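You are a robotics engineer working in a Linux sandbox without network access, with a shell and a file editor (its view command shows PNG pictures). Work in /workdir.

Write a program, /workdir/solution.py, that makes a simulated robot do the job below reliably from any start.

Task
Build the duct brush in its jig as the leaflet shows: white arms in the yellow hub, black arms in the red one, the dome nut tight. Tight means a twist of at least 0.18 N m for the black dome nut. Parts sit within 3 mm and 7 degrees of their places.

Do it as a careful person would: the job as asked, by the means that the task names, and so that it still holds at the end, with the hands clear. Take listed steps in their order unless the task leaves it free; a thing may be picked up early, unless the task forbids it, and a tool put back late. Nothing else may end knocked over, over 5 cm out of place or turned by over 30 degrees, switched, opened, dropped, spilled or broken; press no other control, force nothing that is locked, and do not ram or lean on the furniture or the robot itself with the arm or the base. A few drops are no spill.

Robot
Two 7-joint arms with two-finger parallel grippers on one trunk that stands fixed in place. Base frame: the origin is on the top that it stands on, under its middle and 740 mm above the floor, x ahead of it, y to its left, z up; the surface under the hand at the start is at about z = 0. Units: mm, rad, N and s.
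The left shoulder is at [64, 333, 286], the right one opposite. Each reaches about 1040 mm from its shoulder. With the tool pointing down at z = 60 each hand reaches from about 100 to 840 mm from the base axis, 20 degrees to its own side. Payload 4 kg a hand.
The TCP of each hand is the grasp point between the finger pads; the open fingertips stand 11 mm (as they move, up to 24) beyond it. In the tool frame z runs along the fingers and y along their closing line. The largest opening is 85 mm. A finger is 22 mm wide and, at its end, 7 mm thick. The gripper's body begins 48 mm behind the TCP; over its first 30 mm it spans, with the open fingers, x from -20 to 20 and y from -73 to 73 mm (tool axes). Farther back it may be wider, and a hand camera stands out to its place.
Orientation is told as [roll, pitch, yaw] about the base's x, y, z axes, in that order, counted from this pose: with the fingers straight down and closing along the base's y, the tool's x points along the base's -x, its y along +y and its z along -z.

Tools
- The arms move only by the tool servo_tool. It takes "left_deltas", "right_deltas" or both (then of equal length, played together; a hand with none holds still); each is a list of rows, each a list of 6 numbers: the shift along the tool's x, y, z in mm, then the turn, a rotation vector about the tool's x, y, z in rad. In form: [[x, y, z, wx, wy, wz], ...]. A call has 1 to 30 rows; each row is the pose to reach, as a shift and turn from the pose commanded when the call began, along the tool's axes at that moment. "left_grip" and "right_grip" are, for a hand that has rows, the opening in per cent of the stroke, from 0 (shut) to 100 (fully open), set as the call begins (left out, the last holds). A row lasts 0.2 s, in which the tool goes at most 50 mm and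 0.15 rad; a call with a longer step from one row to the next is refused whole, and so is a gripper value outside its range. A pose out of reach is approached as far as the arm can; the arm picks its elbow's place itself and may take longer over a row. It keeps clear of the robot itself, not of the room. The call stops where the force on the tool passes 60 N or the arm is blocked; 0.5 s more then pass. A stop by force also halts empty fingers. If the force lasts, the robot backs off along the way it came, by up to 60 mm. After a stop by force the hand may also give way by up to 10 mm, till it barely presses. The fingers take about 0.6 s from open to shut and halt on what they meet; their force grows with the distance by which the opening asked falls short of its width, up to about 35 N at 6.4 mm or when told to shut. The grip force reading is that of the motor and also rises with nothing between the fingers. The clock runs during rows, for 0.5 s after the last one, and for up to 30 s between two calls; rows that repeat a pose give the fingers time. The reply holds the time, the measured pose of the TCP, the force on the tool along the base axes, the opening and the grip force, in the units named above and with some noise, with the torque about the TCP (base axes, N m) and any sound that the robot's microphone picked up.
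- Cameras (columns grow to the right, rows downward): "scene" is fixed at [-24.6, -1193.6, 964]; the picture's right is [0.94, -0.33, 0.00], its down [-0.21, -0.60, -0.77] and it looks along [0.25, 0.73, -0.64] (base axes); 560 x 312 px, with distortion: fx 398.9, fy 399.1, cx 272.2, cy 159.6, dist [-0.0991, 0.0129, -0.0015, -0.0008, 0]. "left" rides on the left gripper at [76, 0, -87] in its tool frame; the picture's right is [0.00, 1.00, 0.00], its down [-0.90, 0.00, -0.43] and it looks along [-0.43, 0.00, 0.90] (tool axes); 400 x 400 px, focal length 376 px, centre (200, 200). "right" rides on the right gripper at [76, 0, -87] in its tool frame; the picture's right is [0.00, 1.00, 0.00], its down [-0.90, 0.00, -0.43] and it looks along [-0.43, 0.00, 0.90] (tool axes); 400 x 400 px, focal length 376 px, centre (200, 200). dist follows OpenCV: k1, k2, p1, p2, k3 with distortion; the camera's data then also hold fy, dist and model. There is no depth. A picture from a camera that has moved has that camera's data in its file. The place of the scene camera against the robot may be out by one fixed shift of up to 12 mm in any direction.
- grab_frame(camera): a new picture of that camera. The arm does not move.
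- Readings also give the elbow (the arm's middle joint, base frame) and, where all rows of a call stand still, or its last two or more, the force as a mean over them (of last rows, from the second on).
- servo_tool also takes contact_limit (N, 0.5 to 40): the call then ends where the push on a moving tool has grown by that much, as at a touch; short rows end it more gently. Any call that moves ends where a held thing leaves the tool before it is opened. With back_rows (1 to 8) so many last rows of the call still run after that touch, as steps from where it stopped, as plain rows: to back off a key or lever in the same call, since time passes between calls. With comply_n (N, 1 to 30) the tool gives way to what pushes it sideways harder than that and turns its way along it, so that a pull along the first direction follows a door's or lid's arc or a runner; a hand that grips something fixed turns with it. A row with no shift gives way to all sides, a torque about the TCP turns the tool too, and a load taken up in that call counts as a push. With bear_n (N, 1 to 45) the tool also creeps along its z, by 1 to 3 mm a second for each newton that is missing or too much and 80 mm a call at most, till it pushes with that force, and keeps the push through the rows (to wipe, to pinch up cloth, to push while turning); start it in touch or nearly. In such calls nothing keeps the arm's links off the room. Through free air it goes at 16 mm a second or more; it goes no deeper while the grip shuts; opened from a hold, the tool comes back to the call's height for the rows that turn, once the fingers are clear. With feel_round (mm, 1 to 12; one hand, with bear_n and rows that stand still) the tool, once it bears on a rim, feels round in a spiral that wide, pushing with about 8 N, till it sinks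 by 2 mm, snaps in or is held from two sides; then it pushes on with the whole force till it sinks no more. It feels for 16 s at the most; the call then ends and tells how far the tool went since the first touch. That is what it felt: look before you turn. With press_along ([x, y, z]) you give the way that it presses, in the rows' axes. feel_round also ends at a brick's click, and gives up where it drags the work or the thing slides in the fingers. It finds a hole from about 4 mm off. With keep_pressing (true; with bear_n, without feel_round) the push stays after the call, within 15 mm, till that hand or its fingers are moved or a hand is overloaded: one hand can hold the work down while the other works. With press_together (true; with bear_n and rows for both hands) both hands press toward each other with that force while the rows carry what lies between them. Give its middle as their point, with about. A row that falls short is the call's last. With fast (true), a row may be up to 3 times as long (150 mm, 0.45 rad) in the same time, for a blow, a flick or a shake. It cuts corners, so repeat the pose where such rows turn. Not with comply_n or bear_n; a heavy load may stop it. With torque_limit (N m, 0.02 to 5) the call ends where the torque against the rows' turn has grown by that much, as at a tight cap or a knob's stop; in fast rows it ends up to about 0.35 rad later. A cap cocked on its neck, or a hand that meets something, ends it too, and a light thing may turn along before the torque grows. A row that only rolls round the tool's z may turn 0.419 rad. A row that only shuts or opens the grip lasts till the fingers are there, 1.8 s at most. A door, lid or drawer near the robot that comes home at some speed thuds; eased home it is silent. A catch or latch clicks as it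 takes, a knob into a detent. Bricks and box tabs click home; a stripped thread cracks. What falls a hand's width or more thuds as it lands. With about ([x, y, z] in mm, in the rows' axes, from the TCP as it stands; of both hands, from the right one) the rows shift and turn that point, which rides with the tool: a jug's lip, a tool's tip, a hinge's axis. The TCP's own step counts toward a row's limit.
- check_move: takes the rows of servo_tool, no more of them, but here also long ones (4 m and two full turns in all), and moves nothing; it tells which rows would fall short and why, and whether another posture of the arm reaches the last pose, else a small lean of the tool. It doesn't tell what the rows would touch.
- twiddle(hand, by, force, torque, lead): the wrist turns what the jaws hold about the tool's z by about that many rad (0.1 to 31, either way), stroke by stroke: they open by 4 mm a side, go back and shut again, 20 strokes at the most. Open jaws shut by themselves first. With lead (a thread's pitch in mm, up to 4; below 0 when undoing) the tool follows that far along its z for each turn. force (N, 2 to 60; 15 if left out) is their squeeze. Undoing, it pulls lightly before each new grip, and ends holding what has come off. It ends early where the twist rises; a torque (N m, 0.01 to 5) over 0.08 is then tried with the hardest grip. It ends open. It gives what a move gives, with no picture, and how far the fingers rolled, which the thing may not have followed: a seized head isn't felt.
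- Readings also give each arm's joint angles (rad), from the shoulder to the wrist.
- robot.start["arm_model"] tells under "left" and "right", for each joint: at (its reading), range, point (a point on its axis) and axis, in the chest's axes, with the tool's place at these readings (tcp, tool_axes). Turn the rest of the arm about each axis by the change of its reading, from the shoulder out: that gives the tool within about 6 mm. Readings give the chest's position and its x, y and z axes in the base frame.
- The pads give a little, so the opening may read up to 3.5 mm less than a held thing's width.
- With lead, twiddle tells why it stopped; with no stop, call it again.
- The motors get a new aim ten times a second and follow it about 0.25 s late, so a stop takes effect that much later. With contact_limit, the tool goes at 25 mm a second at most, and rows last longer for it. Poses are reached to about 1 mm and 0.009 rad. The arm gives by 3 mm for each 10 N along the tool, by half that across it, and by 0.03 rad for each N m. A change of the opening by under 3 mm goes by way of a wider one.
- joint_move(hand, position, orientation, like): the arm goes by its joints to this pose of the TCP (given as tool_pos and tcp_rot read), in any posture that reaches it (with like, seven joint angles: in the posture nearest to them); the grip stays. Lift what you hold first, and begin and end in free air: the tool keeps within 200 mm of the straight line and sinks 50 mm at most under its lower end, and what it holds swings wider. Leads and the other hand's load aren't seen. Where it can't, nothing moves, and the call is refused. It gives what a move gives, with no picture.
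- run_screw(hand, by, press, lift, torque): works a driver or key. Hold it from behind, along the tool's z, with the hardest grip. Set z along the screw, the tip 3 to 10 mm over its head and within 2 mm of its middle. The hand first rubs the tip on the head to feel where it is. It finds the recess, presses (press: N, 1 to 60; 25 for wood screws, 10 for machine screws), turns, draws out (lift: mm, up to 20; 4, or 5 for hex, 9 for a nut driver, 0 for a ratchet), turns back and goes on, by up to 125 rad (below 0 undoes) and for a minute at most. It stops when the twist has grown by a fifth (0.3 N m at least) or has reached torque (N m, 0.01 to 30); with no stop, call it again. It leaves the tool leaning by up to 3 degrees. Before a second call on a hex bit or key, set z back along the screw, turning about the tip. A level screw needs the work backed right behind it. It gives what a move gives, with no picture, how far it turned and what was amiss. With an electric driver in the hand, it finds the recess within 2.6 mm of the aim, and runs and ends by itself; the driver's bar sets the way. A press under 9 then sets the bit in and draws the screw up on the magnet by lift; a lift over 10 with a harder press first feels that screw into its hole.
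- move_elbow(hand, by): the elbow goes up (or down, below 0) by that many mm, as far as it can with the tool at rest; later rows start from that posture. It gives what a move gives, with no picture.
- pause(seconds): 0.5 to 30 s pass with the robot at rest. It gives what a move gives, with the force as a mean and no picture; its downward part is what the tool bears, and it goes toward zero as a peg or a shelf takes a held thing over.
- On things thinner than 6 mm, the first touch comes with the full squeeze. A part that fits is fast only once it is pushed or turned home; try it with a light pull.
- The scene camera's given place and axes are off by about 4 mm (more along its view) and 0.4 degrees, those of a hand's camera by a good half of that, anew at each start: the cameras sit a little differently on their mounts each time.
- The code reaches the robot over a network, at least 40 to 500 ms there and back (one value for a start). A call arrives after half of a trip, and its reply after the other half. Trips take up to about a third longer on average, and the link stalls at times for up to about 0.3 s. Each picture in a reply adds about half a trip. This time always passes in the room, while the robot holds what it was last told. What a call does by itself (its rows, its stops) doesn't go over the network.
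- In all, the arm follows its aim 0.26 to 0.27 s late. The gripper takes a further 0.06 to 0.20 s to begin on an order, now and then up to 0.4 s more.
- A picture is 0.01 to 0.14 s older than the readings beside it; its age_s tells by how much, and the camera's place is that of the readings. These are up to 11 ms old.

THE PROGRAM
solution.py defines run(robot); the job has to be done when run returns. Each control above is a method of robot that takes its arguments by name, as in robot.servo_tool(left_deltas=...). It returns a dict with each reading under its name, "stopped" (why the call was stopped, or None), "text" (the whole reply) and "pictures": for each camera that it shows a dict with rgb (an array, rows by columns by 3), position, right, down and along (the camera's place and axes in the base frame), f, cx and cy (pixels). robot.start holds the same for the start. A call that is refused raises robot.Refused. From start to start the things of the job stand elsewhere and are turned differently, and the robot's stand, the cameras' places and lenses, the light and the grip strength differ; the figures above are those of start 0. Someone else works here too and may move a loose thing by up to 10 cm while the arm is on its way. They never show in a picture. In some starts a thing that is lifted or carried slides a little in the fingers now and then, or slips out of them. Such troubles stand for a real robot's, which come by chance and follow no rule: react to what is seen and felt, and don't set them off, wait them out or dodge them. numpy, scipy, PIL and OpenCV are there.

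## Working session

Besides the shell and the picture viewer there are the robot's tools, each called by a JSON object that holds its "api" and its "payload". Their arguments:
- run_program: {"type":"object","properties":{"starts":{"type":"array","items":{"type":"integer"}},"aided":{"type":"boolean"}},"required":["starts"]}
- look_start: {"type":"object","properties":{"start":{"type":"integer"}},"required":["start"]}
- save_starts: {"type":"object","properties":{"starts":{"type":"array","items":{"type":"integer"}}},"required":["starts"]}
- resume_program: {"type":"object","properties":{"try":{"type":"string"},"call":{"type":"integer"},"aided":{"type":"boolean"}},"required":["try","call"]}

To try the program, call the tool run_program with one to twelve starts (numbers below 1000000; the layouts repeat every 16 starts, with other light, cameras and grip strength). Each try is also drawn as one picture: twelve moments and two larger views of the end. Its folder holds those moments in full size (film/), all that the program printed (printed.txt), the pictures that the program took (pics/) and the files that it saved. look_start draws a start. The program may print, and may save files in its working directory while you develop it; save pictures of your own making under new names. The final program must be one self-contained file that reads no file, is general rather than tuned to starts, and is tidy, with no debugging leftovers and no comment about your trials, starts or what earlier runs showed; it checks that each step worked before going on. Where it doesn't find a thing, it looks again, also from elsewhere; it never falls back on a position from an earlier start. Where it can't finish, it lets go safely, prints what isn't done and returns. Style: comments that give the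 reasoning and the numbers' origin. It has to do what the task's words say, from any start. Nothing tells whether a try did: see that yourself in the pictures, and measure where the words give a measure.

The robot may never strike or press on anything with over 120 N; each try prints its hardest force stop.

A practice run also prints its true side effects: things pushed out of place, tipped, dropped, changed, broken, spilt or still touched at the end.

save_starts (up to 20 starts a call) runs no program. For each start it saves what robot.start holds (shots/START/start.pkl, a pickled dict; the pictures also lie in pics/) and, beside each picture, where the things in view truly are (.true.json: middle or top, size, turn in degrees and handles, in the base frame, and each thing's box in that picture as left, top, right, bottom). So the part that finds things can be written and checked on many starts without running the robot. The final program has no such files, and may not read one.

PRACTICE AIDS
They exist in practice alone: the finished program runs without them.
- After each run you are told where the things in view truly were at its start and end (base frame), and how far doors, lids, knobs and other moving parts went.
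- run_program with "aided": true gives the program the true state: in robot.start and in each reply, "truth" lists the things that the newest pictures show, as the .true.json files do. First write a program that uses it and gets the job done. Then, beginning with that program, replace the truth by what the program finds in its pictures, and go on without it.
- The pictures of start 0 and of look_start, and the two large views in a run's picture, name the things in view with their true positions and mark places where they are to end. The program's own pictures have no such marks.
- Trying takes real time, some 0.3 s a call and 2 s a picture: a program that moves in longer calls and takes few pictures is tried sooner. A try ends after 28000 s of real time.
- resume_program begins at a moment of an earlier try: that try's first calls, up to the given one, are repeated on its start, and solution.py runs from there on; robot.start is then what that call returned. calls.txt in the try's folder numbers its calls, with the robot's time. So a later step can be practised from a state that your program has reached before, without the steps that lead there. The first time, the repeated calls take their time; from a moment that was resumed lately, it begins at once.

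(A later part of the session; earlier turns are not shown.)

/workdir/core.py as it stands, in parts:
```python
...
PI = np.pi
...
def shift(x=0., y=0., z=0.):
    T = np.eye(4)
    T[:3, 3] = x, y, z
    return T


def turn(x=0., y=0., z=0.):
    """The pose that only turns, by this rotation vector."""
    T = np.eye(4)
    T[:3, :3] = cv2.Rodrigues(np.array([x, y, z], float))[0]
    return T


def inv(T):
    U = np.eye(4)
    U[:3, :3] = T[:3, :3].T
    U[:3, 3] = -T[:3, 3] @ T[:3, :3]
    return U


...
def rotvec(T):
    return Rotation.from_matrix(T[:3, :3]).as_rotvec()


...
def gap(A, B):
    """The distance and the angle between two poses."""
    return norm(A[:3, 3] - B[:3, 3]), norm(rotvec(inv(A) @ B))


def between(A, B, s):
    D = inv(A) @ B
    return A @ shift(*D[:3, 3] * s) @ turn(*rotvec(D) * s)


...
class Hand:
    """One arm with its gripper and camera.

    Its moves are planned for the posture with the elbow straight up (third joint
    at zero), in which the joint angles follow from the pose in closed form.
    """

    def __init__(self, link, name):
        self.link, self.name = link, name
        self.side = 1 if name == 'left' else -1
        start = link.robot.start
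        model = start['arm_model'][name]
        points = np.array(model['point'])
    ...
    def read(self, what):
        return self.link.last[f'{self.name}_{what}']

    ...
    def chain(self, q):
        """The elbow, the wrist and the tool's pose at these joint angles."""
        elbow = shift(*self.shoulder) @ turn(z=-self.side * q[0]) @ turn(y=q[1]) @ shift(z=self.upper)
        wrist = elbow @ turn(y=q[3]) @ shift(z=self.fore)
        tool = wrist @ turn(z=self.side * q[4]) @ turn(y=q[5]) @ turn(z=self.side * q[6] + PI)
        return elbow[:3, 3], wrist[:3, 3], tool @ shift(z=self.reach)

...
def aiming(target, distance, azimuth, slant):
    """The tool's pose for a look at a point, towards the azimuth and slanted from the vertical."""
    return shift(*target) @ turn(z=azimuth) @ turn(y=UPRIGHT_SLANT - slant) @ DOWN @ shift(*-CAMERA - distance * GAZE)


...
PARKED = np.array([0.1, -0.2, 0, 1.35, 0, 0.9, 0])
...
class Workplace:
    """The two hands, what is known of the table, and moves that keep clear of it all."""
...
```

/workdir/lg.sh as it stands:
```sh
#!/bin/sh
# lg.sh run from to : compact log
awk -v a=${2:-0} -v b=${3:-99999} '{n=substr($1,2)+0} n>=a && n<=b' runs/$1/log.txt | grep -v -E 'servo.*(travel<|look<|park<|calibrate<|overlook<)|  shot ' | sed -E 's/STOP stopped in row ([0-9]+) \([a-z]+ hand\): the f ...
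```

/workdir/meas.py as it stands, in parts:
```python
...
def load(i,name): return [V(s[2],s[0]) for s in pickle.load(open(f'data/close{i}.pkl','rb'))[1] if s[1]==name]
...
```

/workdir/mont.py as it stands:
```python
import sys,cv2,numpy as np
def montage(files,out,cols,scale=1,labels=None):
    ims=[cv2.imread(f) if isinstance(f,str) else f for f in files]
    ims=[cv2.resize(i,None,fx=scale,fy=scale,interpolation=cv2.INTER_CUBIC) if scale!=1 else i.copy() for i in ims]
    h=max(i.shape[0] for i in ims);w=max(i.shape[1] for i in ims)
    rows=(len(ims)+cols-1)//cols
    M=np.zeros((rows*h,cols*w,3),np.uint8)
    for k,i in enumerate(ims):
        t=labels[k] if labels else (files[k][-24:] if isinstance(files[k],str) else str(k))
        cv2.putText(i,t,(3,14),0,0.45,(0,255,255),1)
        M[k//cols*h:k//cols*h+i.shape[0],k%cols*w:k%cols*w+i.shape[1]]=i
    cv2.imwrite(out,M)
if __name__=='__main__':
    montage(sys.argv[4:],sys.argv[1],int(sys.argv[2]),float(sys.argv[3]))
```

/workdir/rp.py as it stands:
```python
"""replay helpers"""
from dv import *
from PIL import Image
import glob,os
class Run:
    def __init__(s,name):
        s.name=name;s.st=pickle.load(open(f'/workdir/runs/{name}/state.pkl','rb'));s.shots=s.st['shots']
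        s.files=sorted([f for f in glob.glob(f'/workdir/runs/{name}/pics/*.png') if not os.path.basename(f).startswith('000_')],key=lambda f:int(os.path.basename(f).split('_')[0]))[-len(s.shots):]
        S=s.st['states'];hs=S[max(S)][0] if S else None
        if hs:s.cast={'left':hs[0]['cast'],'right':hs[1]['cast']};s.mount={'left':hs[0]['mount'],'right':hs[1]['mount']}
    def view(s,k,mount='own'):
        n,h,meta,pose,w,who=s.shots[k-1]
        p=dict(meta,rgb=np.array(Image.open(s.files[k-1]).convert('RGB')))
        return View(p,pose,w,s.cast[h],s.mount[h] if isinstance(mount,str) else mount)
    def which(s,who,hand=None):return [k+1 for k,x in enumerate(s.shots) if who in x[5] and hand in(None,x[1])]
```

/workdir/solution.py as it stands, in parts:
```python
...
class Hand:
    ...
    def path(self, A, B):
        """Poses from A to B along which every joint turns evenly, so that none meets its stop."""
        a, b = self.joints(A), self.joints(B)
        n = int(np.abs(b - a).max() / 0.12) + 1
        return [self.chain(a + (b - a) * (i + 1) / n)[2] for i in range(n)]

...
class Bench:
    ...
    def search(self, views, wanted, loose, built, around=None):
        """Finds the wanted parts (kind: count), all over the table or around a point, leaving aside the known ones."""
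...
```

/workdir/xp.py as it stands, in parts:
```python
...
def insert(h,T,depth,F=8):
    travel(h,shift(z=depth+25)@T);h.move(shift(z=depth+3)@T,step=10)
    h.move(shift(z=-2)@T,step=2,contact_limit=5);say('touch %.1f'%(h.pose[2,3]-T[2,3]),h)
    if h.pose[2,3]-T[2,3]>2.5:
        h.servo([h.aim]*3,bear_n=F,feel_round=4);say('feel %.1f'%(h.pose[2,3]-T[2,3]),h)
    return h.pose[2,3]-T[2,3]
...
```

```bash
cd /workdir; for s in 1 2 4 6 8 13; do grep -E "mount|walls" runs/016_start$s/log.txt | tail -3; grep "fit calibrate" runs/016_start$s/log.txt | sed -n '2p;4p' | sed 's/.*sup/sup/'; done; sed -n '/^\[4[0-9] /,$p' runs/016_start13/log.txt | grep -v shot | cut -c1-170 | head -42
```

```text
[70 139]   mount right [ 0.6  0.4 -0.9] [ 0.1 -2.1  0.4] cast [ 5.7 -1.8]
[94 194]   mount left [ 2.3  0.4 -2.9] [-0.2  2.  -0.1] cast [ 3.6 -0.7]
[94 194]   walls [ 742. -900.  648.]
sup 1.00 moved [ 0.   0.1 -0. ]  | TRUE yaw -60.0 tilt 0 d [-0.6  0.3 -0.1]
sup 1.00 moved [ 0.   0.  -0.1]  | TRUE yaw -60.0 tilt 0 d [ 0.7 -0.7 -0.2]
[77 138]   mount right [-1.5  2.4 -1.1] [ 0.8 -0.1 -0.6] cast [ 4.9 -0.5]
[108 192]   mount left [-0.7  1.5  1.1] [-0.8  0.2 -2.1] cast [-1.2  3.1]
[108 192]   walls [ 740. -900.  550.]
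sup 0.97 moved [ 0. -0. -0.]  | TRUE yaw 98.0 tilt 0 d [ 0.8 -0.6 -0.1]
sup 0.99 moved [0. 0. 0.]  | TRUE yaw 98.0 tilt 0 d [-1.1  0.5  0. ]
[64 125]   mount right [1.1 0.1 1.5] [-2.8 -2.2  1.2] cast [ 7.8 -6.5]
[86 174]   mount left [ 0.1 -1.4 -1. ] [-1.4  0.4 -1.3] cast [10.7 -7.1]
[86 174]   walls [ 742. -900.  450.]
sup 0.99 moved [-0.   0.1  0. ]  | TRUE yaw -88.0 tilt 0 d [-0.5  0.6  0.1]
sup 0.99 moved [ 0.   0.1 -0. ]  | TRUE yaw -88.0 tilt 0 d [ 0.4 -1.1 -0. ]
[66 136]   mount right [-0.5  1.5 -1.2] [ 0.4 -0.9  2.1] cast [-1.7  3.5]
[96 196]   mount left [ 0.7 -1.1  0.1] [ 0.8 -0.4  3.3] cast [0.7 3.3]
[96 196]   walls [  740. -2000.   650.]
sup 1.00 moved [ 0.1 -0.1 -0. ]  | TRUE yaw 130.0 tilt 0 d [ 0.7  0.  -0.1]
sup 0.99 moved [ 0.  -0.1  0. ]  | TRUE yaw 130.0 tilt 0 d [-1.1  0.2 -0. ]
[62 132]   mount right [ 2.4 -0.3  0.3] [1.1 1.4 4.8] cast [ 7.6 -2.8]
[83 187]   mount left [-0.7 -1.   0. ] [1.1 0.3 2.2] cast [11.  -3.9]
[83 187]   walls [  742. -2000.   548.]
sup 0.99 moved [-0.1 -0.   0. ]  | TRUE yaw 168.0 tilt 0 d [-0.4  0.4 -0. ]
sup 0.99 moved [-0.   0.1  0. ]  | TRUE yaw 168.0 tilt 0 d [ 0.8 -1.   0. ]
[68 127]   mount right [2.2 1.1 1.4] [-0.3  1.5  0.5] cast [ 7.4 -3.1]
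[95 177]   mount left [-1.5 -0.3  0.4] [0.3 0.3 0.6] cast [ 9.7 -2.2]
[95 177]   walls [ 742. -900.  452.]
sup 0.98 moved [-0.  0.  0.]  | TRUE yaw 50.0 tilt 0 d [-0.5 -1.   0.1]
sup 0.95 moved [0.  0.1 0. ]  | TRUE yaw 50.0 tilt 0 d [0.3 1.  0. ]
[42 78]    servo r 11 [ 273.7 -730.   374.5] F [ 0.3 -0.2  0.2] w 85.4 J3 1.07 el -416    travel<overview<first_survey
[43 78]   walls [ 742. -900.  450.]
[43 78]   search all ['yellow[338. 270.]1.00', 'red[ 292. -560.]1.00', 'jig[ 332. -202.]1.00', 'disc[ 460. -578.]1.00', 'white[575. 110.]0.99', 'white[196. 144.]0.98', 'w
[45 94]    servo r 30 [ 415.2 -236.7  261.3] F [-0.4  0.7  0.5] w 85.4 J3 1.80 el -31    calibrate<first_survey<prepare
[46 96]    servo r 3 [ 414.4 -236.4  261.7] F [ 0.4 -0.1  0.5] w 85.4 J3 1.80 el -33    calibrate<first_survey<prepare
[49 101]    servo r 19 [ 282.1 -178.7  106.9] F [-0.5  0.4  0.2] w 85.4 J3 1.54 el -62    calibrate<first_survey<prepare
[52 104]    servo r 8 [ 346.8 -228.9  106.4] F [-0.3 -0.2 -0.2] w 85.4 J3 1.42 el -70    calibrate<first_survey<prepare
[54 107]    servo r 8 [ 312.5 -153.9  107.6] F [-0.2 -0.3 -0.5] w 85.4 J3 1.47 el -41    calibrate<first_survey<prepare
[56 111]    servo r 16 [ 351.2 -283.1  258.7] F [ 0.6 -0.5 -0.2] w 85.4 J3 2.10 el -197    calibrate<first_survey<prepare
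[58 115]    servo r 14 [ 351.3 -178.3  108.7] F [-0.2  0.2 -0.6] w 85.4 J3 0.82 el -193    calibrate<first_survey<prepare
[61 119]    servo r 12 [ 294.8 -233.5  107.8] F [ 0.6 -0.3  0.7] w 85.4 J3 0.71 el -252    calibrate<first_survey<prepare
[64 122]    servo r 8 [ 374.3 -213.   107.1] F [ 0.4  0.3 -0.1] w 85.4 J3 0.70 el -213    calibrate<first_survey<prepare
[67 127]    servo r 17 [ 226.1 -155.4  260.7] F [-0.3  0.2  0.1] w 85.4 J3 0.47 el -366    calibrate<first_survey<prepare
[68 127]   search {'jig': 1} ['jig[ 328. -202.]0.99']
[68 127]   fit calibrate<first_survey<prepare jig [ 328.6 -202.    21. ] yaw -0.0 lean 0.0 sup 0.75 moved [ 0.6 -0.5  0. ]  | TRUE yaw 50.0 tilt 0 d [-0.4 -1.   0. ]
[68 127]   fit calibrate<first_survey<prepare jig [ 328.5 -202.    21.1] yaw -10.7 lean 0.0 sup 0.98 moved [-0.  0.  0.]  | TRUE yaw 50.0 tilt 0 d [-0.5 -1.   0.1]
[68 127]   mount right [2.2 1.1 1.4] [-0.3  1.5  0.5] cast [ 7.4 -3.1]
[70 135]    servo r 30 [ 518.3 -234.9  585.3] F [ 0.1 -0.5  0. ] w 85.4 J3 0.41 el -394    park<calibrate<first_survey
[71 138]    servo r 9 [ 533.4 -287.1  683.8] F [-0.5 -0.2 -0.6] w 85.4 J3 0.32 el -388    park<calibrate<first_survey
[72 143]    servo l 23 [ 426.2 -173.4  260.8] F [-0.4  0.6  0.4] w 85.3 J3 0.18 el 46    calibrate<first_survey<prepare
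[75 147]    servo l 11 [ 280.2 -190.8  108.7] F [0.2 0.7 0.2] w 85.3 J3 0.08 el 40    calibrate<first_survey<prepare
[78 151]    servo l 11 [ 344.3 -234.2  107.7] F [-1.1  0.5 -0.3] w 85.3 J3 -0.05 el 32    calibrate<first_survey<prepare
[80 154]    servo l 10 [ 308.9 -154.9  106.4] F [0.1 0.7 0.2] w 85.3 J3 -0.20 el 102    calibrate<first_survey<prepare
[82 158]    servo l 14 [ 329.4 -311.6  261.1] F [-1.   0.3 -0.2] w 85.3 J3 -0.34 el 31    calibrate<first_survey<prepare
[84 162]    servo l 14 [ 353.8 -156.7  107.3] F [ 0.1  0.5 -0.3] w 85.3 J3 -0.49 el 142    calibrate<first_survey<prepare
[87 165]    servo l 9 [ 297.  -210.1  107.3] F [ 0.7 -0.1  0.8] w 85.3 J3 -0.64 el 109    calibrate<first_survey<prepare
[90 169]    servo l 11 [ 381.2 -194.8  107.8] F [0.1 0.2 0.3] w 85.3 J3 -0.77 el 122    calibrate<first_survey<prepare
[93 172]    servo l 11 [ 217.7 -171.1  259.6] F [-0.3 -0.2 -0.1] w 85.3 J3 -0.98 el 141    calibrate<first_survey<prepare
[94 172]   search {'jig': 1} ['jig[ 329. -201.]1.00']
[94 172]   fit calibrate<first_survey<prepare jig [ 329.3 -200.1   21. ] yaw -0.0 lean 0.0 sup 0.69 moved [0.2 1.4 0. ]  | TRUE yaw 50.0 tilt 0 d [0.3 0.9 0. ]
[94 172]   fit calibrate<first_survey<prepare jig [ 329.3 -200.    21. ] yaw -9.9 lean 0.0 sup 0.95 moved [0.  0.1 0. ]  | TRUE yaw 50.0 tilt 0 d [0.3 1.  0. ]
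[95 177]    joint l 0 [ 217.5 -171.3  260.1] F [0.7 0.1 0.4] w 85.3 J3 0.01 el 113    swing<straighten<calibrate
[95 177]   mount left [-1.5 -0.3  0.4] [0.3 0.3 0.6] cast [ 9.7 -2.2]
[95 177]   walls [ 742. -900.  452.]
[95 177]   search all ['yellow[338. 272.]1.00', 'red[ 290. -564.]1.00', 'disc[ 458. -580.]0.99', 'white[575. 110.]0.98', 'white[196. 144.]0.98', 'white[503. 290.]0.97', '
[95 177] STEP free_the_jig () cpu 22
[95 177] STEP clear_corners () cpu 22
[97 193]    servo l 30 [553.2 178.5 606.3] F [ 1.   0.6 -0.2] w 85.3 J3 0.48 el 358    park<look<locate
[98 195]    servo l 9 [549.9 256.8 660.3] F [ 0.6  0.4 -0.2] w 85.3 J3 0.45 el 383  STOP stopped in row 7 (left hand): the arm was blocked (upper arm on something outside
[98 195] TROUBLE the left hand was stopped: stopped in row 7 (left hand): the arm was blocked (upper arm on something outside); the commanded pose is now the measured one
[99 197]    servo l 6 [549.9 262.4 663.7] F [ 0.1 -0.1 -0.3] w 85.3 J3 0.42 el 386  STOP stopped in row 4 (left hand): the arm was blocked (upper arm on something outside
[99 197] TROUBLE the left hand was stopped: stopped in row 4 (left hand): the arm was blocked (upper arm on something outside); the commanded pose is now the measured one
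```

```bash
cd /workdir && for s in 1 2 4 6 8; do echo == $s; grep -B1 TROUBLE runs/016_start$s/log.txt | grep -v '^--' | sed -E 's/<(add|build|prepare|fetch|take)//g; s/ +/ /g'| cut -c1-200; done
```

```text
== 1
[261 619] fit check_hold<line_up white [319.9 91.8 162.4] yaw 118.6 lean 0.1 sup 0.37 moved [ 1.1 -1.9 -0.4] | TRUE yaw 119.0 tilt 0 d [ 1.9 -3.2 -0.6]
[261 619] TROUBLE the white arm does not sit in the fingers as it should check_hold<line_up
[276 654] fit check_hold<line_up white [316.4 94.5 165.6] yaw 118.7 lean 0.2 sup 0.32 moved [-0.4 0.7 0. ] | TRUE yaw 119.0 tilt 0 d [-0.6 -0.5 -0.4]
[276 654] TROUBLE the white arm does not sit in the fingers as it should check_hold<line_up
[465 1087] fit check_hold<line_up black [348.6 21.7 164.2] yaw 27.4 lean 0.2 sup 0.33 moved [-2.1 -1.2 -0.1] | TRUE yaw 27.0 tilt 0 d [-2.4 -1.3 -0.8]
[465 1087] TROUBLE the black arm does not sit in the fingers as it should check_hold<line_up
[488 1143] fit check_hold<line_up black [348.3 19.8 164.5] yaw 27.6 lean 0.3 sup 0.38 moved [-1.1 -0.5 -0.1] | TRUE yaw 28.0 tilt 0 d [-2.7 -2.2 -0.5]
[488 1143] TROUBLE the black arm does not sit in the fingers as it should check_hold<line_up
[508 1178] fit check_hold<line_up black [351.9 21.3 165.4] yaw 27.5 lean 0.2 sup 0.38 moved [-1. -0.4 -0.5] | TRUE yaw 28.0 tilt 1 d [-2.1 -1.7 -0.6]
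[508 1178] TROUBLE the black arm does not sit in the fingers as it should check_hold<line_up
[528 1211] fit check_hold<line_up black [348.5 20.1 164.2] yaw 27.5 lean 0.2 sup 0.37 moved [-1. -0.4 -0.8] | TRUE yaw 27.0 tilt 2 d [-2.5 -0.9 -1.8]
[528 1211] TROUBLE the black arm does not sit in the fingers as it should check_hold<line_up
[548 1245] fit check_hold<line_up black [350.4 21.4 165. ] yaw 27.6 lean 0.3 sup 0.37 moved [-1.9 -1. -0.2] | TRUE yaw 28.0 tilt 0 d [-2.6 -1.6 -1. ]
[548 1245] TROUBLE the black arm does not sit in the fingers as it should check_hold<line_up
[568 1280] fit check_hold<line_up black [348.5 24. 165.4] yaw 27.6 lean 0.1 sup 0.34 moved [-1. -0.5 -0.3] | TRUE yaw 28.0 tilt 0 d [-1.5 -1. -0.6]
[568 1280] TROUBLE the black arm does not sit in the fingers as it should check_hold<line_up
[568 1280] TROUBLE six tries did not get past this build<run<run
== 2
[173 352] fit reach_for<pick yellow [232.1 37.7 15.1] yaw -26.0 lean 0.6 sup 0.04 moved [-3.6 -1.1 0. ] | TRUE yaw 94.0 tilt 0 d [-3.9 -0.3 1.1]
[173 352] TROUBLE the yellow hub no longer lies under the hand reach_for<pick
[415 840] fit inspect white [ 273.7 -192.1 68.1] yaw -77.2 lean 2.9 sup 0.54 moved [-4.1 -1.4 2.3] | TRUE yaw -82.0 tilt 0 d [2.7 1.9 2.1]
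[415 840] TROUBLE the white arm does not sit in its place inspect
[445 912] search {'white': 1} ['white[ 256. -241.]0.46']
[445 912] TROUBLE the white arm is not where it was locate
[492 983] search all ['red[ 242. -416.]1.00', 'disc[ 436. -460.]1.00', 'nut[162. 164.]0.91', 'black[ 476. -283.]0.78', 'black[ 341. -320.]0.73', 'black[ 189. -271.]0.72', 'black[637. 180.]0.71', 'blac
[492 983] TROUBLE no white arm is to be seen add<run
[538 1053] search all ['red[ 242. -416.]1.00', 'disc[ 436. -460.]1.00', 'nut[162. 164.]0.91', 'black[ 476. -283.]0.77', 'black[ 341. -320.]0.73', 'black[ 189. -271.]0.72', 'black[359. 40.]0.71', 'blac
[538 1053] TROUBLE no white arm is to be seen add<run
[585 1134] search all ['red[ 242. -416.]1.00', 'disc[ 436. -460.]1.00', 'nut[162. 164.]0.91', 'black[ 476. -285.]0.76', 'black[ 189. -271.]0.74', 'black[ 341. -320.]0.73', 'black[359. 40.]0.71', 'blac
[585 1134] TROUBLE no white arm is to be seen add<run
[654 1276] search {'white': 1} ['white[ 477. -700.]0.58']
[654 1276] TROUBLE the white arm is not where it was locate
[654 1276] TROUBLE six tries did not get past this build<run<run
== 4
[93 195] servo l 4 [ 395.4 -177.3 91.6] F [-0.5 -0.2 0. ] w 61.7 J3 0.52 el 9 close_on<reach_for<free_the_jig
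[93 195] TROUBLE the fingers shut to 38 mm on the jig close_on<reach_for<free_the_jig
[107 224] measure jig [ 389.4 -179.4 20.4] yaw -31.5 lean 0.0 sup 0.88 moved [ 0.9 -1.4 -0.6] | TRUE yaw -86.0 tilt 0 d [ 0.4 -1.4 -0.6]
[107 224] TROUBLE the jig stands too near the basket free_the_jig
[121 254] measure jig [ 387. -178.7 20.7] yaw -27.9 lean 0.0 sup 0.88 moved [ 0.6 0.1 -0.3] | TRUE yaw -86.0 tilt 0 d [ 0. -0.7 -0.3]
[121 254] TROUBLE the jig stands too near the basket free_the_jig
[450 1016] servo l 3 [ 208.6 -231.2 82.6] F [ 0.4 -1. -0.7] w 30.6 J3 -0.34 el 38 close_on<reach_for<pick
[450 1016] TROUBLE the fingers met something 4 mm short of the black arm close_on<reach_for<pick
[491 1105] fit check_hold<line_up black [ 380.2 -177.3 165.5] yaw 4.2 lean 0.4 sup 0.30 moved [-1.6 0.2 -0.4] | TRUE yaw 4.0 tilt 1 d [-1.8 -0.3 -0.5]
[491 1105] TROUBLE the black arm does not sit in the fingers as it should check_hold<line_up
== 6
[210 457] fit reach_for<pick white [133.8 183.8 15. ] yaw 177.2 lean 0.0 sup 0.00 moved [0. 0. 0.] | TRUE yaw 177.0 tilt 0 d [ 1.8 -0.2 0. ]
[210 457] TROUBLE the white arm no longer lies under the hand reach_for<pick
[384 876] fit inspect white [302.6 106.1 68.1] yaw 68.8 lean 3.6 sup 0.52 moved [-3.8 1.8 2.4] | TRUE yaw 74.0 tilt 0 d [ 2.6 -0.9 2.1]
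[384 876] TROUBLE the white arm does not sit in its place inspect
[414 946] search {'white': 1} []
[414 946] TROUBLE the white arm is not where it was locate
[460 1032] search all ['red[ 286. -312.]1.00', 'disc[ 418. -324.]0.99', 'nut[388. 506.]0.91', 'black[ 170. -344.]0.74', 'black[333. 280.]0.72', 'black[ 300. -183.]0.72', 'black[ 441. -209.]0.71', 'bla
[460 1032] TROUBLE no white arm is to be seen add<run
[514 1141] search {'white': 1} ['white[122. 323.]0.54']
[514 1141] TROUBLE the right hand has no clear way up park<look<locate
[514 1141] TROUBLE the right hand has no clear way up park<look<locate
[514 1141] TROUBLE the right hand has no clear way up park<look<locate
[514 1141] TROUBLE six tries did not get past this build<run<run
== 8
[89 210] servo l 4 [ 425.3 -109.8 91.1] F [ 0.3 -0.4 0.9] w 61.9 J3 0.57 el 36 close_on<reach_for<free_the_jig
[89 210] TROUBLE the fingers shut to 38 mm on the jig close_on<reach_for<free_the_jig
[103 240] measure jig [ 388.4 -109.5 20.5] yaw -11.0 lean 0.0 sup 0.88 moved [ 0.8 -0.4 -0.5] | TRUE yaw 171.0 tilt 0 d [ 0.4 -0.5 -0.5]
[103 240] TROUBLE the jig stands too near the basket free_the_jig
[229 544] servo r 28 [396.4 67.1 172.6] F [ 1.4 -1. -0.3] w 0.1 J3 -0.37 el -182 STOP stopped in row 14 (right hand): the held thing left the tool; the commanded pose is now the measured one ['heard: 
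[229 544] TROUBLE the right hand was stopped: stopped in row 14 (right hand): the held thing left the tool; the commanded pose is now the measured one travel<line_up
[379 901] fit inspect white [ 342.4 -171.6 69.7] yaw -122.9 lean 5.4 sup 0.43 moved [-2.1 0.1 3.9] | TRUE yaw -130.0 tilt 0 d [ 5.4 -3.6 3.7]
[379 901] TROUBLE the white arm does not sit in its place inspect
[406 982] search {'white': 1} ['white[ 283. -169.]0.61']
[406 982] TROUBLE the white arm is not where it was locate
[445 1046] search all ['red[ 316. -404.]1.00', 'disc[ 428. -414.]1.00', 'nut[410. 34.]0.91', 'black[ 476. -283.]0.81', 'black[ 299. -320.]0.77', 'black[ 289. -510.]0.75', 'black[ 322. -259.]0.74', 'bl
[445 1046] TROUBLE no white arm is to be seen add<run
[497 1130] search all ['red[ 316. -406.]1.00', 'disc[ 426. -414.]1.00', 'nut[410. 34.]0.90', 'black[ 476. -285.]0.79', 'black[ 322. -259.]0.75', 'black[ 289. -510.]0.73', 'black[201. -98.]0.73', 'blac
[497 1130] TROUBLE no white arm is to be seen add<run
[537 1207] search all ['red[ 316. -404.]1.00', 'disc[ 428. -414.]1.00', 'nut[410. 34.]0.91', 'black[ 476. -285.]0.79', 'black[ 289. -510.]0.74', 'black[ 322. -259.]0.74', 'black[ 299. -320.]0.72', 'bl
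[537 1207] TROUBLE no white arm is to be seen add<run
[597 1318] search {'white': 1} ['white[121. 316.]0.52']
[597 1318] TROUBLE the right hand has no clear way up park<look<locate
[597 1318] TROUBLE six tries did not get past this build<run<run
```

```bash
cd /workdir && grep -l move_elbow runs/*/solution.py | head -3; cat > v/h.py <<'E'
import sys; sys.path.insert(0,'/workdir')
from rp import *
out=[]
for name,n in (('016_start1',261),('016_start1',465),('016_start4',491),('016_start2',173),('016_start6',210),('016_start2',415),('016_start2',-415),('016_start8',379)):
    R=Run(name);k=[i+1 for i,s in enumerate(R.shots) if s[0]<=abs(n)][-1 if n>0 else -2]
    v=R.view(k);out.append(np.uint8(np.clip(v.rgb[...,::-1]*130,0,255)));print(name,n,k,R.shots[k-1][2]['age_s'])
cv2.imwrite('v/o.png',np.vstack([np.hstack(out[:4]),np.hstack(out[4:])]))
E
python v/h.py; ./lg.sh 016_start4 87 125 | grep -v search
```

```text
runs/005_start1/solution.py
runs/012_start8/solution.py
016_start1 261 68 0.053
016_start1 465 115 0.03
016_start4 491 120 0.026
016_start2 173 49 0.046
016_start6 210 54 0.041
016_start2 415 102 0.024
016_start2 -415 101 0.022
016_start8 379 101 0.094
[88 187] servo l 23 [ 397.3 -179.4 91.9] F [0.9 0.5 0.1] w 61.2 {'left_grip': 71.8} reach_for<free_the_jig
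[89 187] fit reach_for<free_the_jig jig [ 396.3 -179.2 20.9] yaw -27.8 lean 0.0 sup 0.86 moved [-0.1 -0.1 -0.1] | TRUE yaw -88.0 tilt 0 d [ 0.3 -1.2 -0.1]
[89 187] close_on left jig cost 0.0 slack 0.75 tilt 0
[90 190] servo l 10 [ 394.8 -179.9 45.2] F [ 0. 0.6 -0.2] w 61.2 {'contact_limit': 5} close_on<reach_for<free_the_jig
[91 192] servo l 1 [ 396.4 -178.9 45.3] F [ 1.6 1.4 -0.2] w 38.3 {'left_grip': 0.0} grip<close_on<reach_for
[92 193] servo l 1 [ 395.4 -179.6 45.4] F [-0.9 -0.2 0. ] w 62.1 {'left_grip': 72.0} grip<close_on<reach_for
[93 195] servo l 4 [ 395.4 -177.3 91.6] F [-0.5 -0.2 0. ] w 61.7 close_on<reach_for<free_the_jig
[93 195] TROUBLE the fingers shut to 38 mm on the jig close_on<reach_for<free_the_jig
[94 198] servo l 10 [ 397.6 -179.7 90. ] F [ 0.9 -0.6 1.2] w 62.2 reach_for<free_the_jig
[95 198] fit reach_for<free_the_jig jig [ 396.3 -179. 20.9] yaw -27.9 lean 0.0 sup 0.84 moved [ 0.1 0.2 -0. ] | TRUE yaw -88.0 tilt 0 d [ 0.3 -1. -0.1]
[95 198] close_on left jig cost 0.0 slack 0.75 tilt 0
[96 201] servo l 9 [ 397.4 -179.7 46.2] F [ 0. -1.4 0. ] w 61.6 {'contact_limit': 5} close_on<reach_for<free_the_jig
[97 203] servo l 1 [ 397.9 -179. 46.8] F [ 2.3 2.3 -0.4] w 44.2 {'left_grip': 0.0} grip<close_on<reach_for
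[98 205] servo l 5 [ 389.4 -178.1 46.3] F [10.9 1.8 -0.1] w 44.2 {'contact_limit': 20} free_the_jig
[99 207] servo l 1 [ 388.6 -178.6 46.1] F [-0.7 0.8 0.7] w 59.2 {'left_grip': 69.4} grip<let_go<free_the_jig
[100 208] servo l 4 [ 379.9 -180.4 76.5] F [ 0.2 0. -0.1] w 59.2 let_go<free_the_jig
[107 224] measure jig [ 389.4 -179.4 20.4] yaw -31.5 lean 0.0 sup 0.88 moved [ 0.9 -1.4 -0.6] | TRUE yaw -86.0 tilt 0 d [ 0.4 -1.4 -0.6]
[107 224] TROUBLE the jig stands too near the basket free_the_jig
[108 229] servo l 18 [ 389.5 -180.4 88.7] F [ 0.4 -0.5 0.1] w 60.8 {'left_grip': 71.8} reach_for<free_the_jig
[109 229] fit reach_for<free_the_jig jig [ 389.5 -179.5 20.9] yaw -31.4 lean 0.0 sup 0.83 moved [ 0.1 -0.1 -0.1] | TRUE yaw -86.0 tilt 0 d [ 0.5 -1.5 -0.1]
[109 229] close_on left jig cost 0.0 slack 0.74 tilt 0
[110 232] servo l 9 [ 389. -179.2 46.7] F [ 0.2 -0.7 -0.3] w 60.8 {'contact_limit': 5} close_on<reach_for<free_the_jig
[111 234] servo l 1 [ 389. -179.5 47.2] F [-0.2 0.5 1.3] w 43.6 {'left_grip': 0.0} grip<close_on<reach_for
[112 235] servo l 3 [ 386.4 -178.3 47.1] F [ 8.3 -0.2 -0.1] w 43.6 {'contact_limit': 20} free_the_jig
[113 237] servo l 1 [ 386.4 -178.2 47. ] F [-0.4 -0.5 0.5] w 59.6 {'left_grip': 69.4} grip<let_go<free_the_jig
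[114 238] servo l 4 [ 379.8 -181.4 76.9] F [-0.2 0.1 -0.5] w 59.6 let_go<free_the_jig
[121 254] measure jig [ 387. -178.7 20.7] yaw -27.9 lean 0.0 sup 0.88 moved [ 0.6 0.1 -0.3] | TRUE yaw -86.0 tilt 0 d [ 0. -0.7 -0.3]
[121 254] TROUBLE the jig stands too near the basket free_the_jig
[122 259] servo l 14 [ 387.4 -179.6 90.5] F [-0.5 0.2 -0.6] w 60.9 {'left_grip': 71.8} reach_for<free_the_jig
[123 259] fit reach_for<free_the_jig jig [ 387.1 -178.6 20.9] yaw -27.8 lean 0.0 sup 0.81 moved [ 0.1 0. -0.1] | TRUE yaw -86.0 tilt 0 d [ 0.1 -0.6 -0.1]
[123 259] close_on left jig cost 0.0 slack 0.74 tilt 0
[124 262] servo l 9 [ 386.3 -179.3 44.8] F [-0.2 -0.2 -0.9] w 60.9 {'contact_limit': 5} close_on<reach_for<free_the_jig
[125 264] servo l 1 [ 386.6 -177.6 45.5] F [-1.6 3.7 0.6] w 38.6 {'left_grip': 0.0} grip<close_on<reach_for
```

View /workdir/v/o.png

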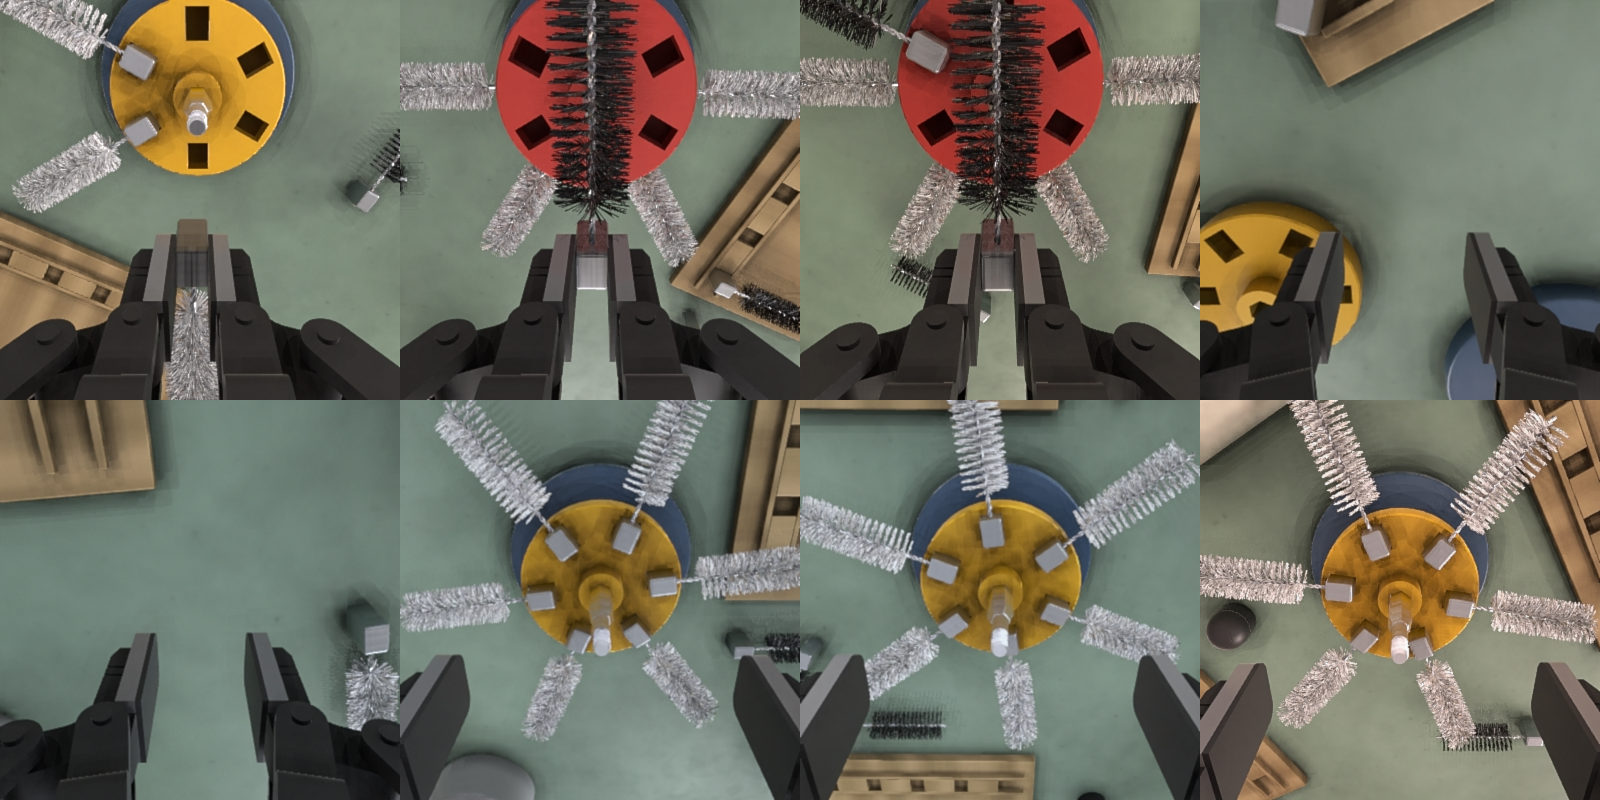

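```bash
cd /workdir && cat > v/ih.py <<'E'
import re,sys,numpy as np
np.set_printoptions(precision=1,suppress=True)
for r in sys.argv[1:]:
    print('==',r);out=[]
    for l in open(f'runs/{r}/log.txt'):
        if 'fit check_hold' in l:
            m=re.search(r'\[(\d+) .* (\w+) \[.*yaw (\S+) lean (\S+) sup (\S+) moved \[(.*?)\].*tilt (\d+) d \[(.*?)\]',l)
            if not m:continue
            a=np.radians(float(m[3]));Rm=np.array([[np.cos(a),np.sin(a),0],[-np.sin(a),np.cos(a),0],[0,0,1]])
            mv,d=(np.array(m[i].split(),float) for i in(6,8))
            out.append(f'{m[1]}:{m[2][:3]} prior{Rm@(d-mv)} post{Rm@d} t{m[7]}/{m[4]} s{m[5]}')
        if 'seated' in l: out[-1]+=' seat'+re.search(r'seated (\[.*?\])',l)[1]
    print('\n'.join(re.sub(r' +',' ',o) for o in out))
E
python v/ih.py 016_start8 016_start4 016_start2; grep -h -A1 "move_elbow" runs/012_start8/solution.py | head; grep -i elbow runs/012_start8/printed.txt | head -8; grep -c "held thing" runs/016*/log.txt; grep "held thing" runs/016_start8/log.txt | head -1
```

```text
== 016_start8
134:arb prior[0.3 0.4 0.4] post[ 0.3 -0.3 0.6] t0/1.1 s0.76 seat[ 0.9 -0.5 -0.6]
163:yel prior[0.8 0.5 0.6] post[-0.1 0.4 0.8] t0/0.8 s0.95 seat[0.5 0. 0.8]
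189:whi prior[-0.6 0.2 -0.2] post[-0.8 0.6 -0.1] t1/0.2 s0.62 seat[0.4 1.1 0.2]
210:whi prior[-1.2 -0.1 0.1] post[-0.7 -0.1 0.2] t1/0.1 s1.00 seat[ 0.5 -0.6 0. ]
258:whi prior[-0.8 0.3 -1.1] post[ 0. 0.3 -1. ] t1/0.5 s0.67 seat[-1. -0. -0.9]
282:whi prior[-1.1 0.2 -0.6] post[-1.7 0.6 -0.6] t0/0.3 s0.76 seat[ 1.7 -2. 0.3]
327:whi prior[ 0. 0. -0.7] post[-2.7 0.3 -0.2] t0/0.1 s0.55 seat[0.7 0.1 0. ]
367:whi prior[-2.7 0.1 -0.3] post[-0.6 0.1 0.1] t0/0.1 s1.00 seat[-1.5 -0.7 0. ]
== 016_start4
158:arb prior[-0.5 -0.8 -0.5] post[ 0.3 -0.3 -0.2] t0/1.3 s0.62 seat[ 0.2 -0.2 -1.8]
188:yel prior[-0.1 -0.3 0.5] post[-0.6 0.4 0.5] t1/0.9 s0.94 seat[ 0.8 -0.2 0.2]
212:whi prior[-1.7 0.3 -0.8] post[-1.2 1. -1.6] t1/0.2 s0.61 seat[ 0.1 0.8 -0.7]
237:whi prior[-1.4 -0.6 -0.2] post[-0.1 -0.6 0. ] t1/0.1 s0.95 seat[-0.2 1. 0.1]
262:whi prior[-0.8 0.4 -0.5] post[-1.4 0.6 -0.1] t1/0.1 s0.62 seat[ 1.5 -0.2 0.7]
286:whi prior[ 0.3 0.3 -0.4] post[-0.6 0.3 -0.4] t1/0.3 s0.66 seat[-1.5 -0.7 -0.7]
356:whi prior[-0.9 0.1 0.1] post[0.3 0.2 0.3] t1/0.2 s0.89 seat[-0.6 -2. 0.4]
396:whi prior[0.2 0.2 0.4] post[-0.2 0. 1.1] t0/0.4 s0.59 seat[-1.2 -1.8 1.1]
420:red prior[-1.2 0.6 0.1] post[0.1 0.8 0.3] t0/0.3 s0.93 seat[1. 0.5 0.3]
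467:bla prior[-2.4 0.7 -0.4] post[-3.2 0.4 -1.4] t1/0.3 s0.43 seat[ 0.8 -0.9 -0.4]
491:bla prior[-0.2 -0.5 -0.1] post[-1.8 -0.2 -0.5] t1/0.4 s0.30
511:bla prior[-1.5 0. -0.6] post[-1.3 -0. -0.6] t1/0.2 s0.90 seat[ 0.2 -0.4 -0.5]
532:bla prior[-0.8 -0.5 -0.9] post[-0.9 -0.5 -0.9] t0/0.1 s1.00 seat[-0.2 -0.7 -0.1]
553:bla prior[-1.7 -0.3 0.1] post[-0.9 -0.5 0.4] t1/0.3 s0.68 seat[-1.4 0.6 0.6]
607:bla prior[-1.7 -0.1 -0.4] post[-2.3 -0.1 -0.5] t1/0.2 s1.00 seat[ 0.1 -0.3 -0. ]
633:bla prior[-2.3 0.4 -1.8] post[-2.1 -0.2 -1.7] t1/0.2 s0.65 seat[-0.2 -1.2 -0.8] seat[-0.3 2.2 0.1] seat[-0.4 -1.9 0.1]
== 016_start2
151:arb prior[-1.3 0.8 -0.6] post[-0.9 0.4 0.9] t0/1.9 s0.86 seat[ 0.5 0.1 -0.2]
194:yel prior[ 0.1 -1.1 -0.4] post[ 1. -0.4 0.1] t1/0.4 s0.95 seat[-0. 0.3 0.6]
218:whi prior[-0.7 -0.3 -0.3] post[-1.7 -0.1 -0.2] t1/0.4 s0.68 seat[ 0.3 0.5 -0. ]
244:whi prior[-0.5 0.4 0. ] post[-1.5 -0.4 0.2] t3/0.2 s0.60 seat[-0.1 -0.1 -0.3]
272:whi prior[-1.5 0.5 -0.3] post[1.2 0.5 0.1] t0/0.2 s0.45 seat[ 0.5 -0.5 0.3]
299:whi prior[-1.7 0.1 -0.3] post[-0.4 -0.7 -0.4] t1/0.2 s0.64 seat[ 0.2 -0.6 -0. ]
343:whi prior[-1.8 0.4 -0.1] post[-1.1 -0.1 -1. ] t0/0.1 s0.55 seat[ 0.2 -0.1 -1.1]
404:whi prior[-2.3 0.4 -0.3] post[-1.3 -0.1 0. ] t0/0.2 s0.58 seat[ 0.2 -0.5 0.1]
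        a=L.call('move_elbow',hand='right',by=100);say('elb',r);el(r);print([x for x in a['text'].split('\n') if not x.startswith(('left_','right_','chest'))])
    T=best(r,[J@shift(z=46)@turn(z=k*PI/3)@DOWN for k in range(6)])
   elbow off [ 1.   -7.17  0.08] q [-0.1   0.07 -0.22  2.17  0.02  0.9  -2.27] err [ 0.7 -1.2  0.4]
   elbow off [ 1.05 -7.21  0.08] q [-0.1   0.07 -0.22  2.17  0.02  0.9  -2.27] err [ 1.2 -1.1  0.5]
   elbow off [  1.27 -14.14  -0.97] q [-0.33  0.08 -0.47  2.17  0.05  0.9   1.98] err [-0.4  0.1  0.1]
   elbow off [  0.67 -14.26  -0.92] q [-0.33  0.08 -0.46  2.17  0.05  0.9   1.98] err [-0.4  0.2 -0. ]
   elbow off [27.6  -8.09  1.87] q [ 0.95  0.26 -0.27  1.94  0.09  0.95 -2.41] err [-0.2 -0.7  0.4]
   elbow off [27.1  -8.32  1.98] q [ 0.95  0.27 -0.27  1.94  0.09  0.95 -2.4 ] err [ 0.3 -0.5  0.3]
runs/016_start1/log.txt:0
runs/016_start13/log.txt:0
runs/016_start2/log.txt:0
runs/016_start4/log.txt:0
runs/016_start6/log.txt:0
runs/016_start8/log.txt:2
[229 544]    servo r 28 [396.4  67.1 172.6] F [ 1.4 -1.  -0.3] w 0.1 J3 -0.37 el -182  STOP stopped in row 14 (right hand): the held thing left the tool; the commanded pose is now the measured one ['heard: thud'] travel<line_up<add
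```

```bash
cd /workdir && for s in 016_start4 015_start3 016_start2 016_start8; do echo == $s; grep -E "(servo|joint) l" runs/$s/log.txt | sed -E 's/F \[[^]]*\]//; s/\{.*\}//; s/ +/ /g' | awk '{for(i=1;i<NF;i++) if($i=="el" && $(i+1)>(FILENAME~/x/?0:365)) print}' | cut -c1-110 | tail -14; done
```

```text
== 016_start4
[11 32] servo l 20 [273.3 324.4 380.4] w 85.0 J3 0.11 el 380 travel<overview<first_survey
[16 40] servo l 13 [537.4 285.1 680.7] w 85.0 J3 0.17 el 368 park<travel<overview
[155 350] servo l 25 [538.7 286. 681.7] w 28.0 J3 0.20 el 368 park<hand_over<take
[332 731] servo l 25 [376.5 102.6 74.4] w 12.1 J3 -0.86 el 370 travel<put_down<set_aside
[333 734] servo l 9 [379.5 102.5 51.2] w 12.1 J3 -0.82 el 369 STOP stopped in row 8 (left hand): the force on 
[334 735] servo l 1 [380. 102.9 51. ] w 28.1 J3 -0.82 el 368 grip<let_go<put_down
[335 737] servo l 5 [390.4 109.2 93.6] w 28.1 J3 -0.89 el 382 let_go<put_down<set_aside
[479 1076] servo l 23 [540.3 286.7 682.9] w 85.2 J3 0.31 el 380 park<look<locate
[521 1173] servo l 23 [540.3 285. 685.7] w 85.2 J3 0.25 el 374 park<look<locate
== 015_start3
[11 32] servo l 20 [274.4 330.8 376.5] w 85.3 J3 0.14 el 383 travel<overview<first_survey
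[187 438] servo l 23 [540. 287.5 684.5] w 85.2 J3 0.24 el 368 park<look<locate
== 016_start2
[417 847] servo l 25 [536.1 288. 682.9] w 85.3 J3 0.25 el 372 park<look<locate
[438 898] servo l 25 [536. 287.1 682.8] w 85.3 J3 0.53 el 420 park<look<locate
[483 972] servo l 14 [274.7 330.4 376.8] w 85.3 J3 0.16 el 396 travel<overview<survey
[497 997] servo l 13 [275.1 110. 376.3] w 85.3 J3 -0.30 el 369 travel<overview<survey
[500 1001] servo l 14 [275.1 330.4 377.5] w 85.3 J3 0.25 el 423 travel<overview<survey
[508 1012] servo l 13 [274.5 422.7 376.4] w 85.3 J3 0.46 el 391 travel<overview<survey
[511 1017] servo l 17 [537.2 289. 683.7] w 85.3 J3 0.22 el 371 park<travel<overview
[573 1119] servo l 13 [274.9 111.4 378.5] w 85.3 J3 -0.16 el 374 travel<overview<survey
[576 1123] servo l 14 [275.4 329. 376.6] w 85.3 J3 0.30 el 448 travel<overview<survey
[584 1134] servo l 13 [274.7 422.6 376.3] w 85.3 J3 0.51 el 418 travel<overview<survey
[590 1148] servo l 13 [275.5 110.3 377.4] w 85.3 J3 -0.01 el 379 travel<overview<survey
[593 1152] servo l 14 [275. 329.1 377.5] w 85.3 J3 0.37 el 490 travel<overview<survey
[601 1162] servo l 13 [274.5 418.4 376.9] w 85.3 J3 0.54 el 457 travel<overview<survey
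[604 1168] servo l 17 [536.6 288.7 683.9] w 85.3 J3 0.42 el 400 park<travel<overview
== 016_start8
[400 966] servo l 24 [534.4 286.5 684.6] w 85.0 J3 0.43 el 404 park<look<locate
[401 967] servo l 3 [535.6 286. 683.6] w 85.0 J3 0.43 el 404 park<look<locate
[436 1035] servo l 14 [275.7 329.7 377.5] w 85.0 J3 0.16 el 395 travel<overview<survey
[450 1062] servo l 11 [275.8 110.4 376.1] w 85.0 J3 -0.30 el 370 travel<overview<survey
[453 1066] servo l 14 [275.6 330.1 375.8] w 85.0 J3 0.25 el 428 travel<overview<survey
[461 1078] servo l 13 [276.5 416.9 377.1] w 85.0 J3 0.44 el 391 travel<overview<survey
[464 1083] servo l 17 [536.6 288.1 682.8] w 85.0 J3 0.22 el 372 park<travel<overview
[525 1191] servo l 13 [274.8 109.4 377.3] w 85.0 J3 -0.16 el 371 travel<overview<survey
[528 1196] servo l 14 [273. 331.3 377.3] w 85.0 J3 0.30 el 452 travel<overview<survey
[536 1207] servo l 13 [274.8 418.2 376.3] w 85.0 J3 0.49 el 421 travel<overview<survey
[542 1221] servo l 13 [276.4 110.7 376.6] w 85.0 J3 0.00 el 377 travel<overview<survey
[545 1225] servo l 14 [272.3 329.8 377.8] w 85.0 J3 0.37 el 491 travel<overview<survey
[553 1237] servo l 13 [276.5 419.3 376.2] w 85.0 J3 0.56 el 456 travel<overview<survey
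[556 1242] servo l 17 [535. 288.4 685.7] w 85.0 J3 0.43 el 404 park<travel<overview
```

```bash
cd /workdir && cat > v/pinv.py <<'E'
import sys; sys.path.insert(0,'/workdir')
from dv import *
class R: start=pickle.load(open('shots/2/start.pkl','rb'))
w=Workplace(R);h=w.hands[0]
def frames(h,q,s3):
    T=shift(*h.shoulder);F=[]
    for a,(ax,sg,l) in zip(q,(('z',-h.side,0),('y',1,h.upper),('z',s3*h.side,0),('y',1,h.fore),('z',h.side,0),('y',1,0),('z',h.side,h.reach))):
        F.append((T[:3,3],sg*T[:3,'xyz'.index(ax)]));T=T@turn(**{ax:sg*a})@shift(z=l)
    return F,T@turn(z=PI)
for hh in w.hands:
  for s3 in(1,-1): print(hh.name,s3,gap(frames(hh,hh.read('joint angles'),s3)[1],hh.pose))
def step(q,T,W,s3=1):
    for _ in range(3):
        F,A=frames(h,q,s3);J=np.array([np.r_[np.cross(a,A[:3,3]-p)/1000,a] for p,a in F]).T
        e=np.r_[(T[:3,3]-A[:3,3])/1000,rotvec(T@inv(A))]
        q=q+W*(np.linalg.pinv(J*W)@e)
    return q
goals=[aiming((x,y,0),480/np.cos(s),PI,s) for y,x,s in((110,520,0),(110,230,.2),(330,230,.2),(330,520,0),(420,520,0),(420,230,.2))]+[h.chain(PARKED)[2]]
for W in(np.ones(7),np.array([1,1,1,1,2,2,2.]),np.array([1,1,1,1,.5,.5,.5])):
  q=PARKED.copy();A=h.chain(q)[2];o=[]
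  for G in goals:
    for T in h.path(A,G):
        for s in(.5,1):q=step(q,between(A,T,s),W)
        A=T
    o.append((round(q[2],2),round(frames(h,q,1)[0][2][0][1])))
  print(np.array(o).T)
print('seen -0.35 -0.46 0.14 0.27 0.43 0.36 0.07 | 314 359 387 342 338 348 350')
E
python v/pinv.py
```

```text
left 1 (np.float64(6.989888873453803), np.float64(0.0014932941072872629))
left -1 (np.float64(316.8082639131926), np.float64(0.7805092034357228))
right 1 (np.float64(14.773599348479863), np.float64(0.0023415009354700997))
right -1 (np.float64(731.2179612685507), np.float64(3.1317411677821747))
[[ -0.35  -0.46   0.14   0.3    0.47   0.36   0.09]
 [313.   361.   394.   340.   336.   359.   355.  ]]
[[ -0.32  -0.44   0.09   0.18   0.33   0.31   0.04]
 [312.   362.   375.   338.   335.   339.   349.  ]]
[[ -0.43  -0.53   0.24   0.81   1.12   0.47   0.26]
 [316.   358.   434.   352.   340.   411.   376.  ]]
seen -0.35 -0.46 0.14 0.27 0.43 0.36 0.07 | 314 359 387 342 338 348 350
```

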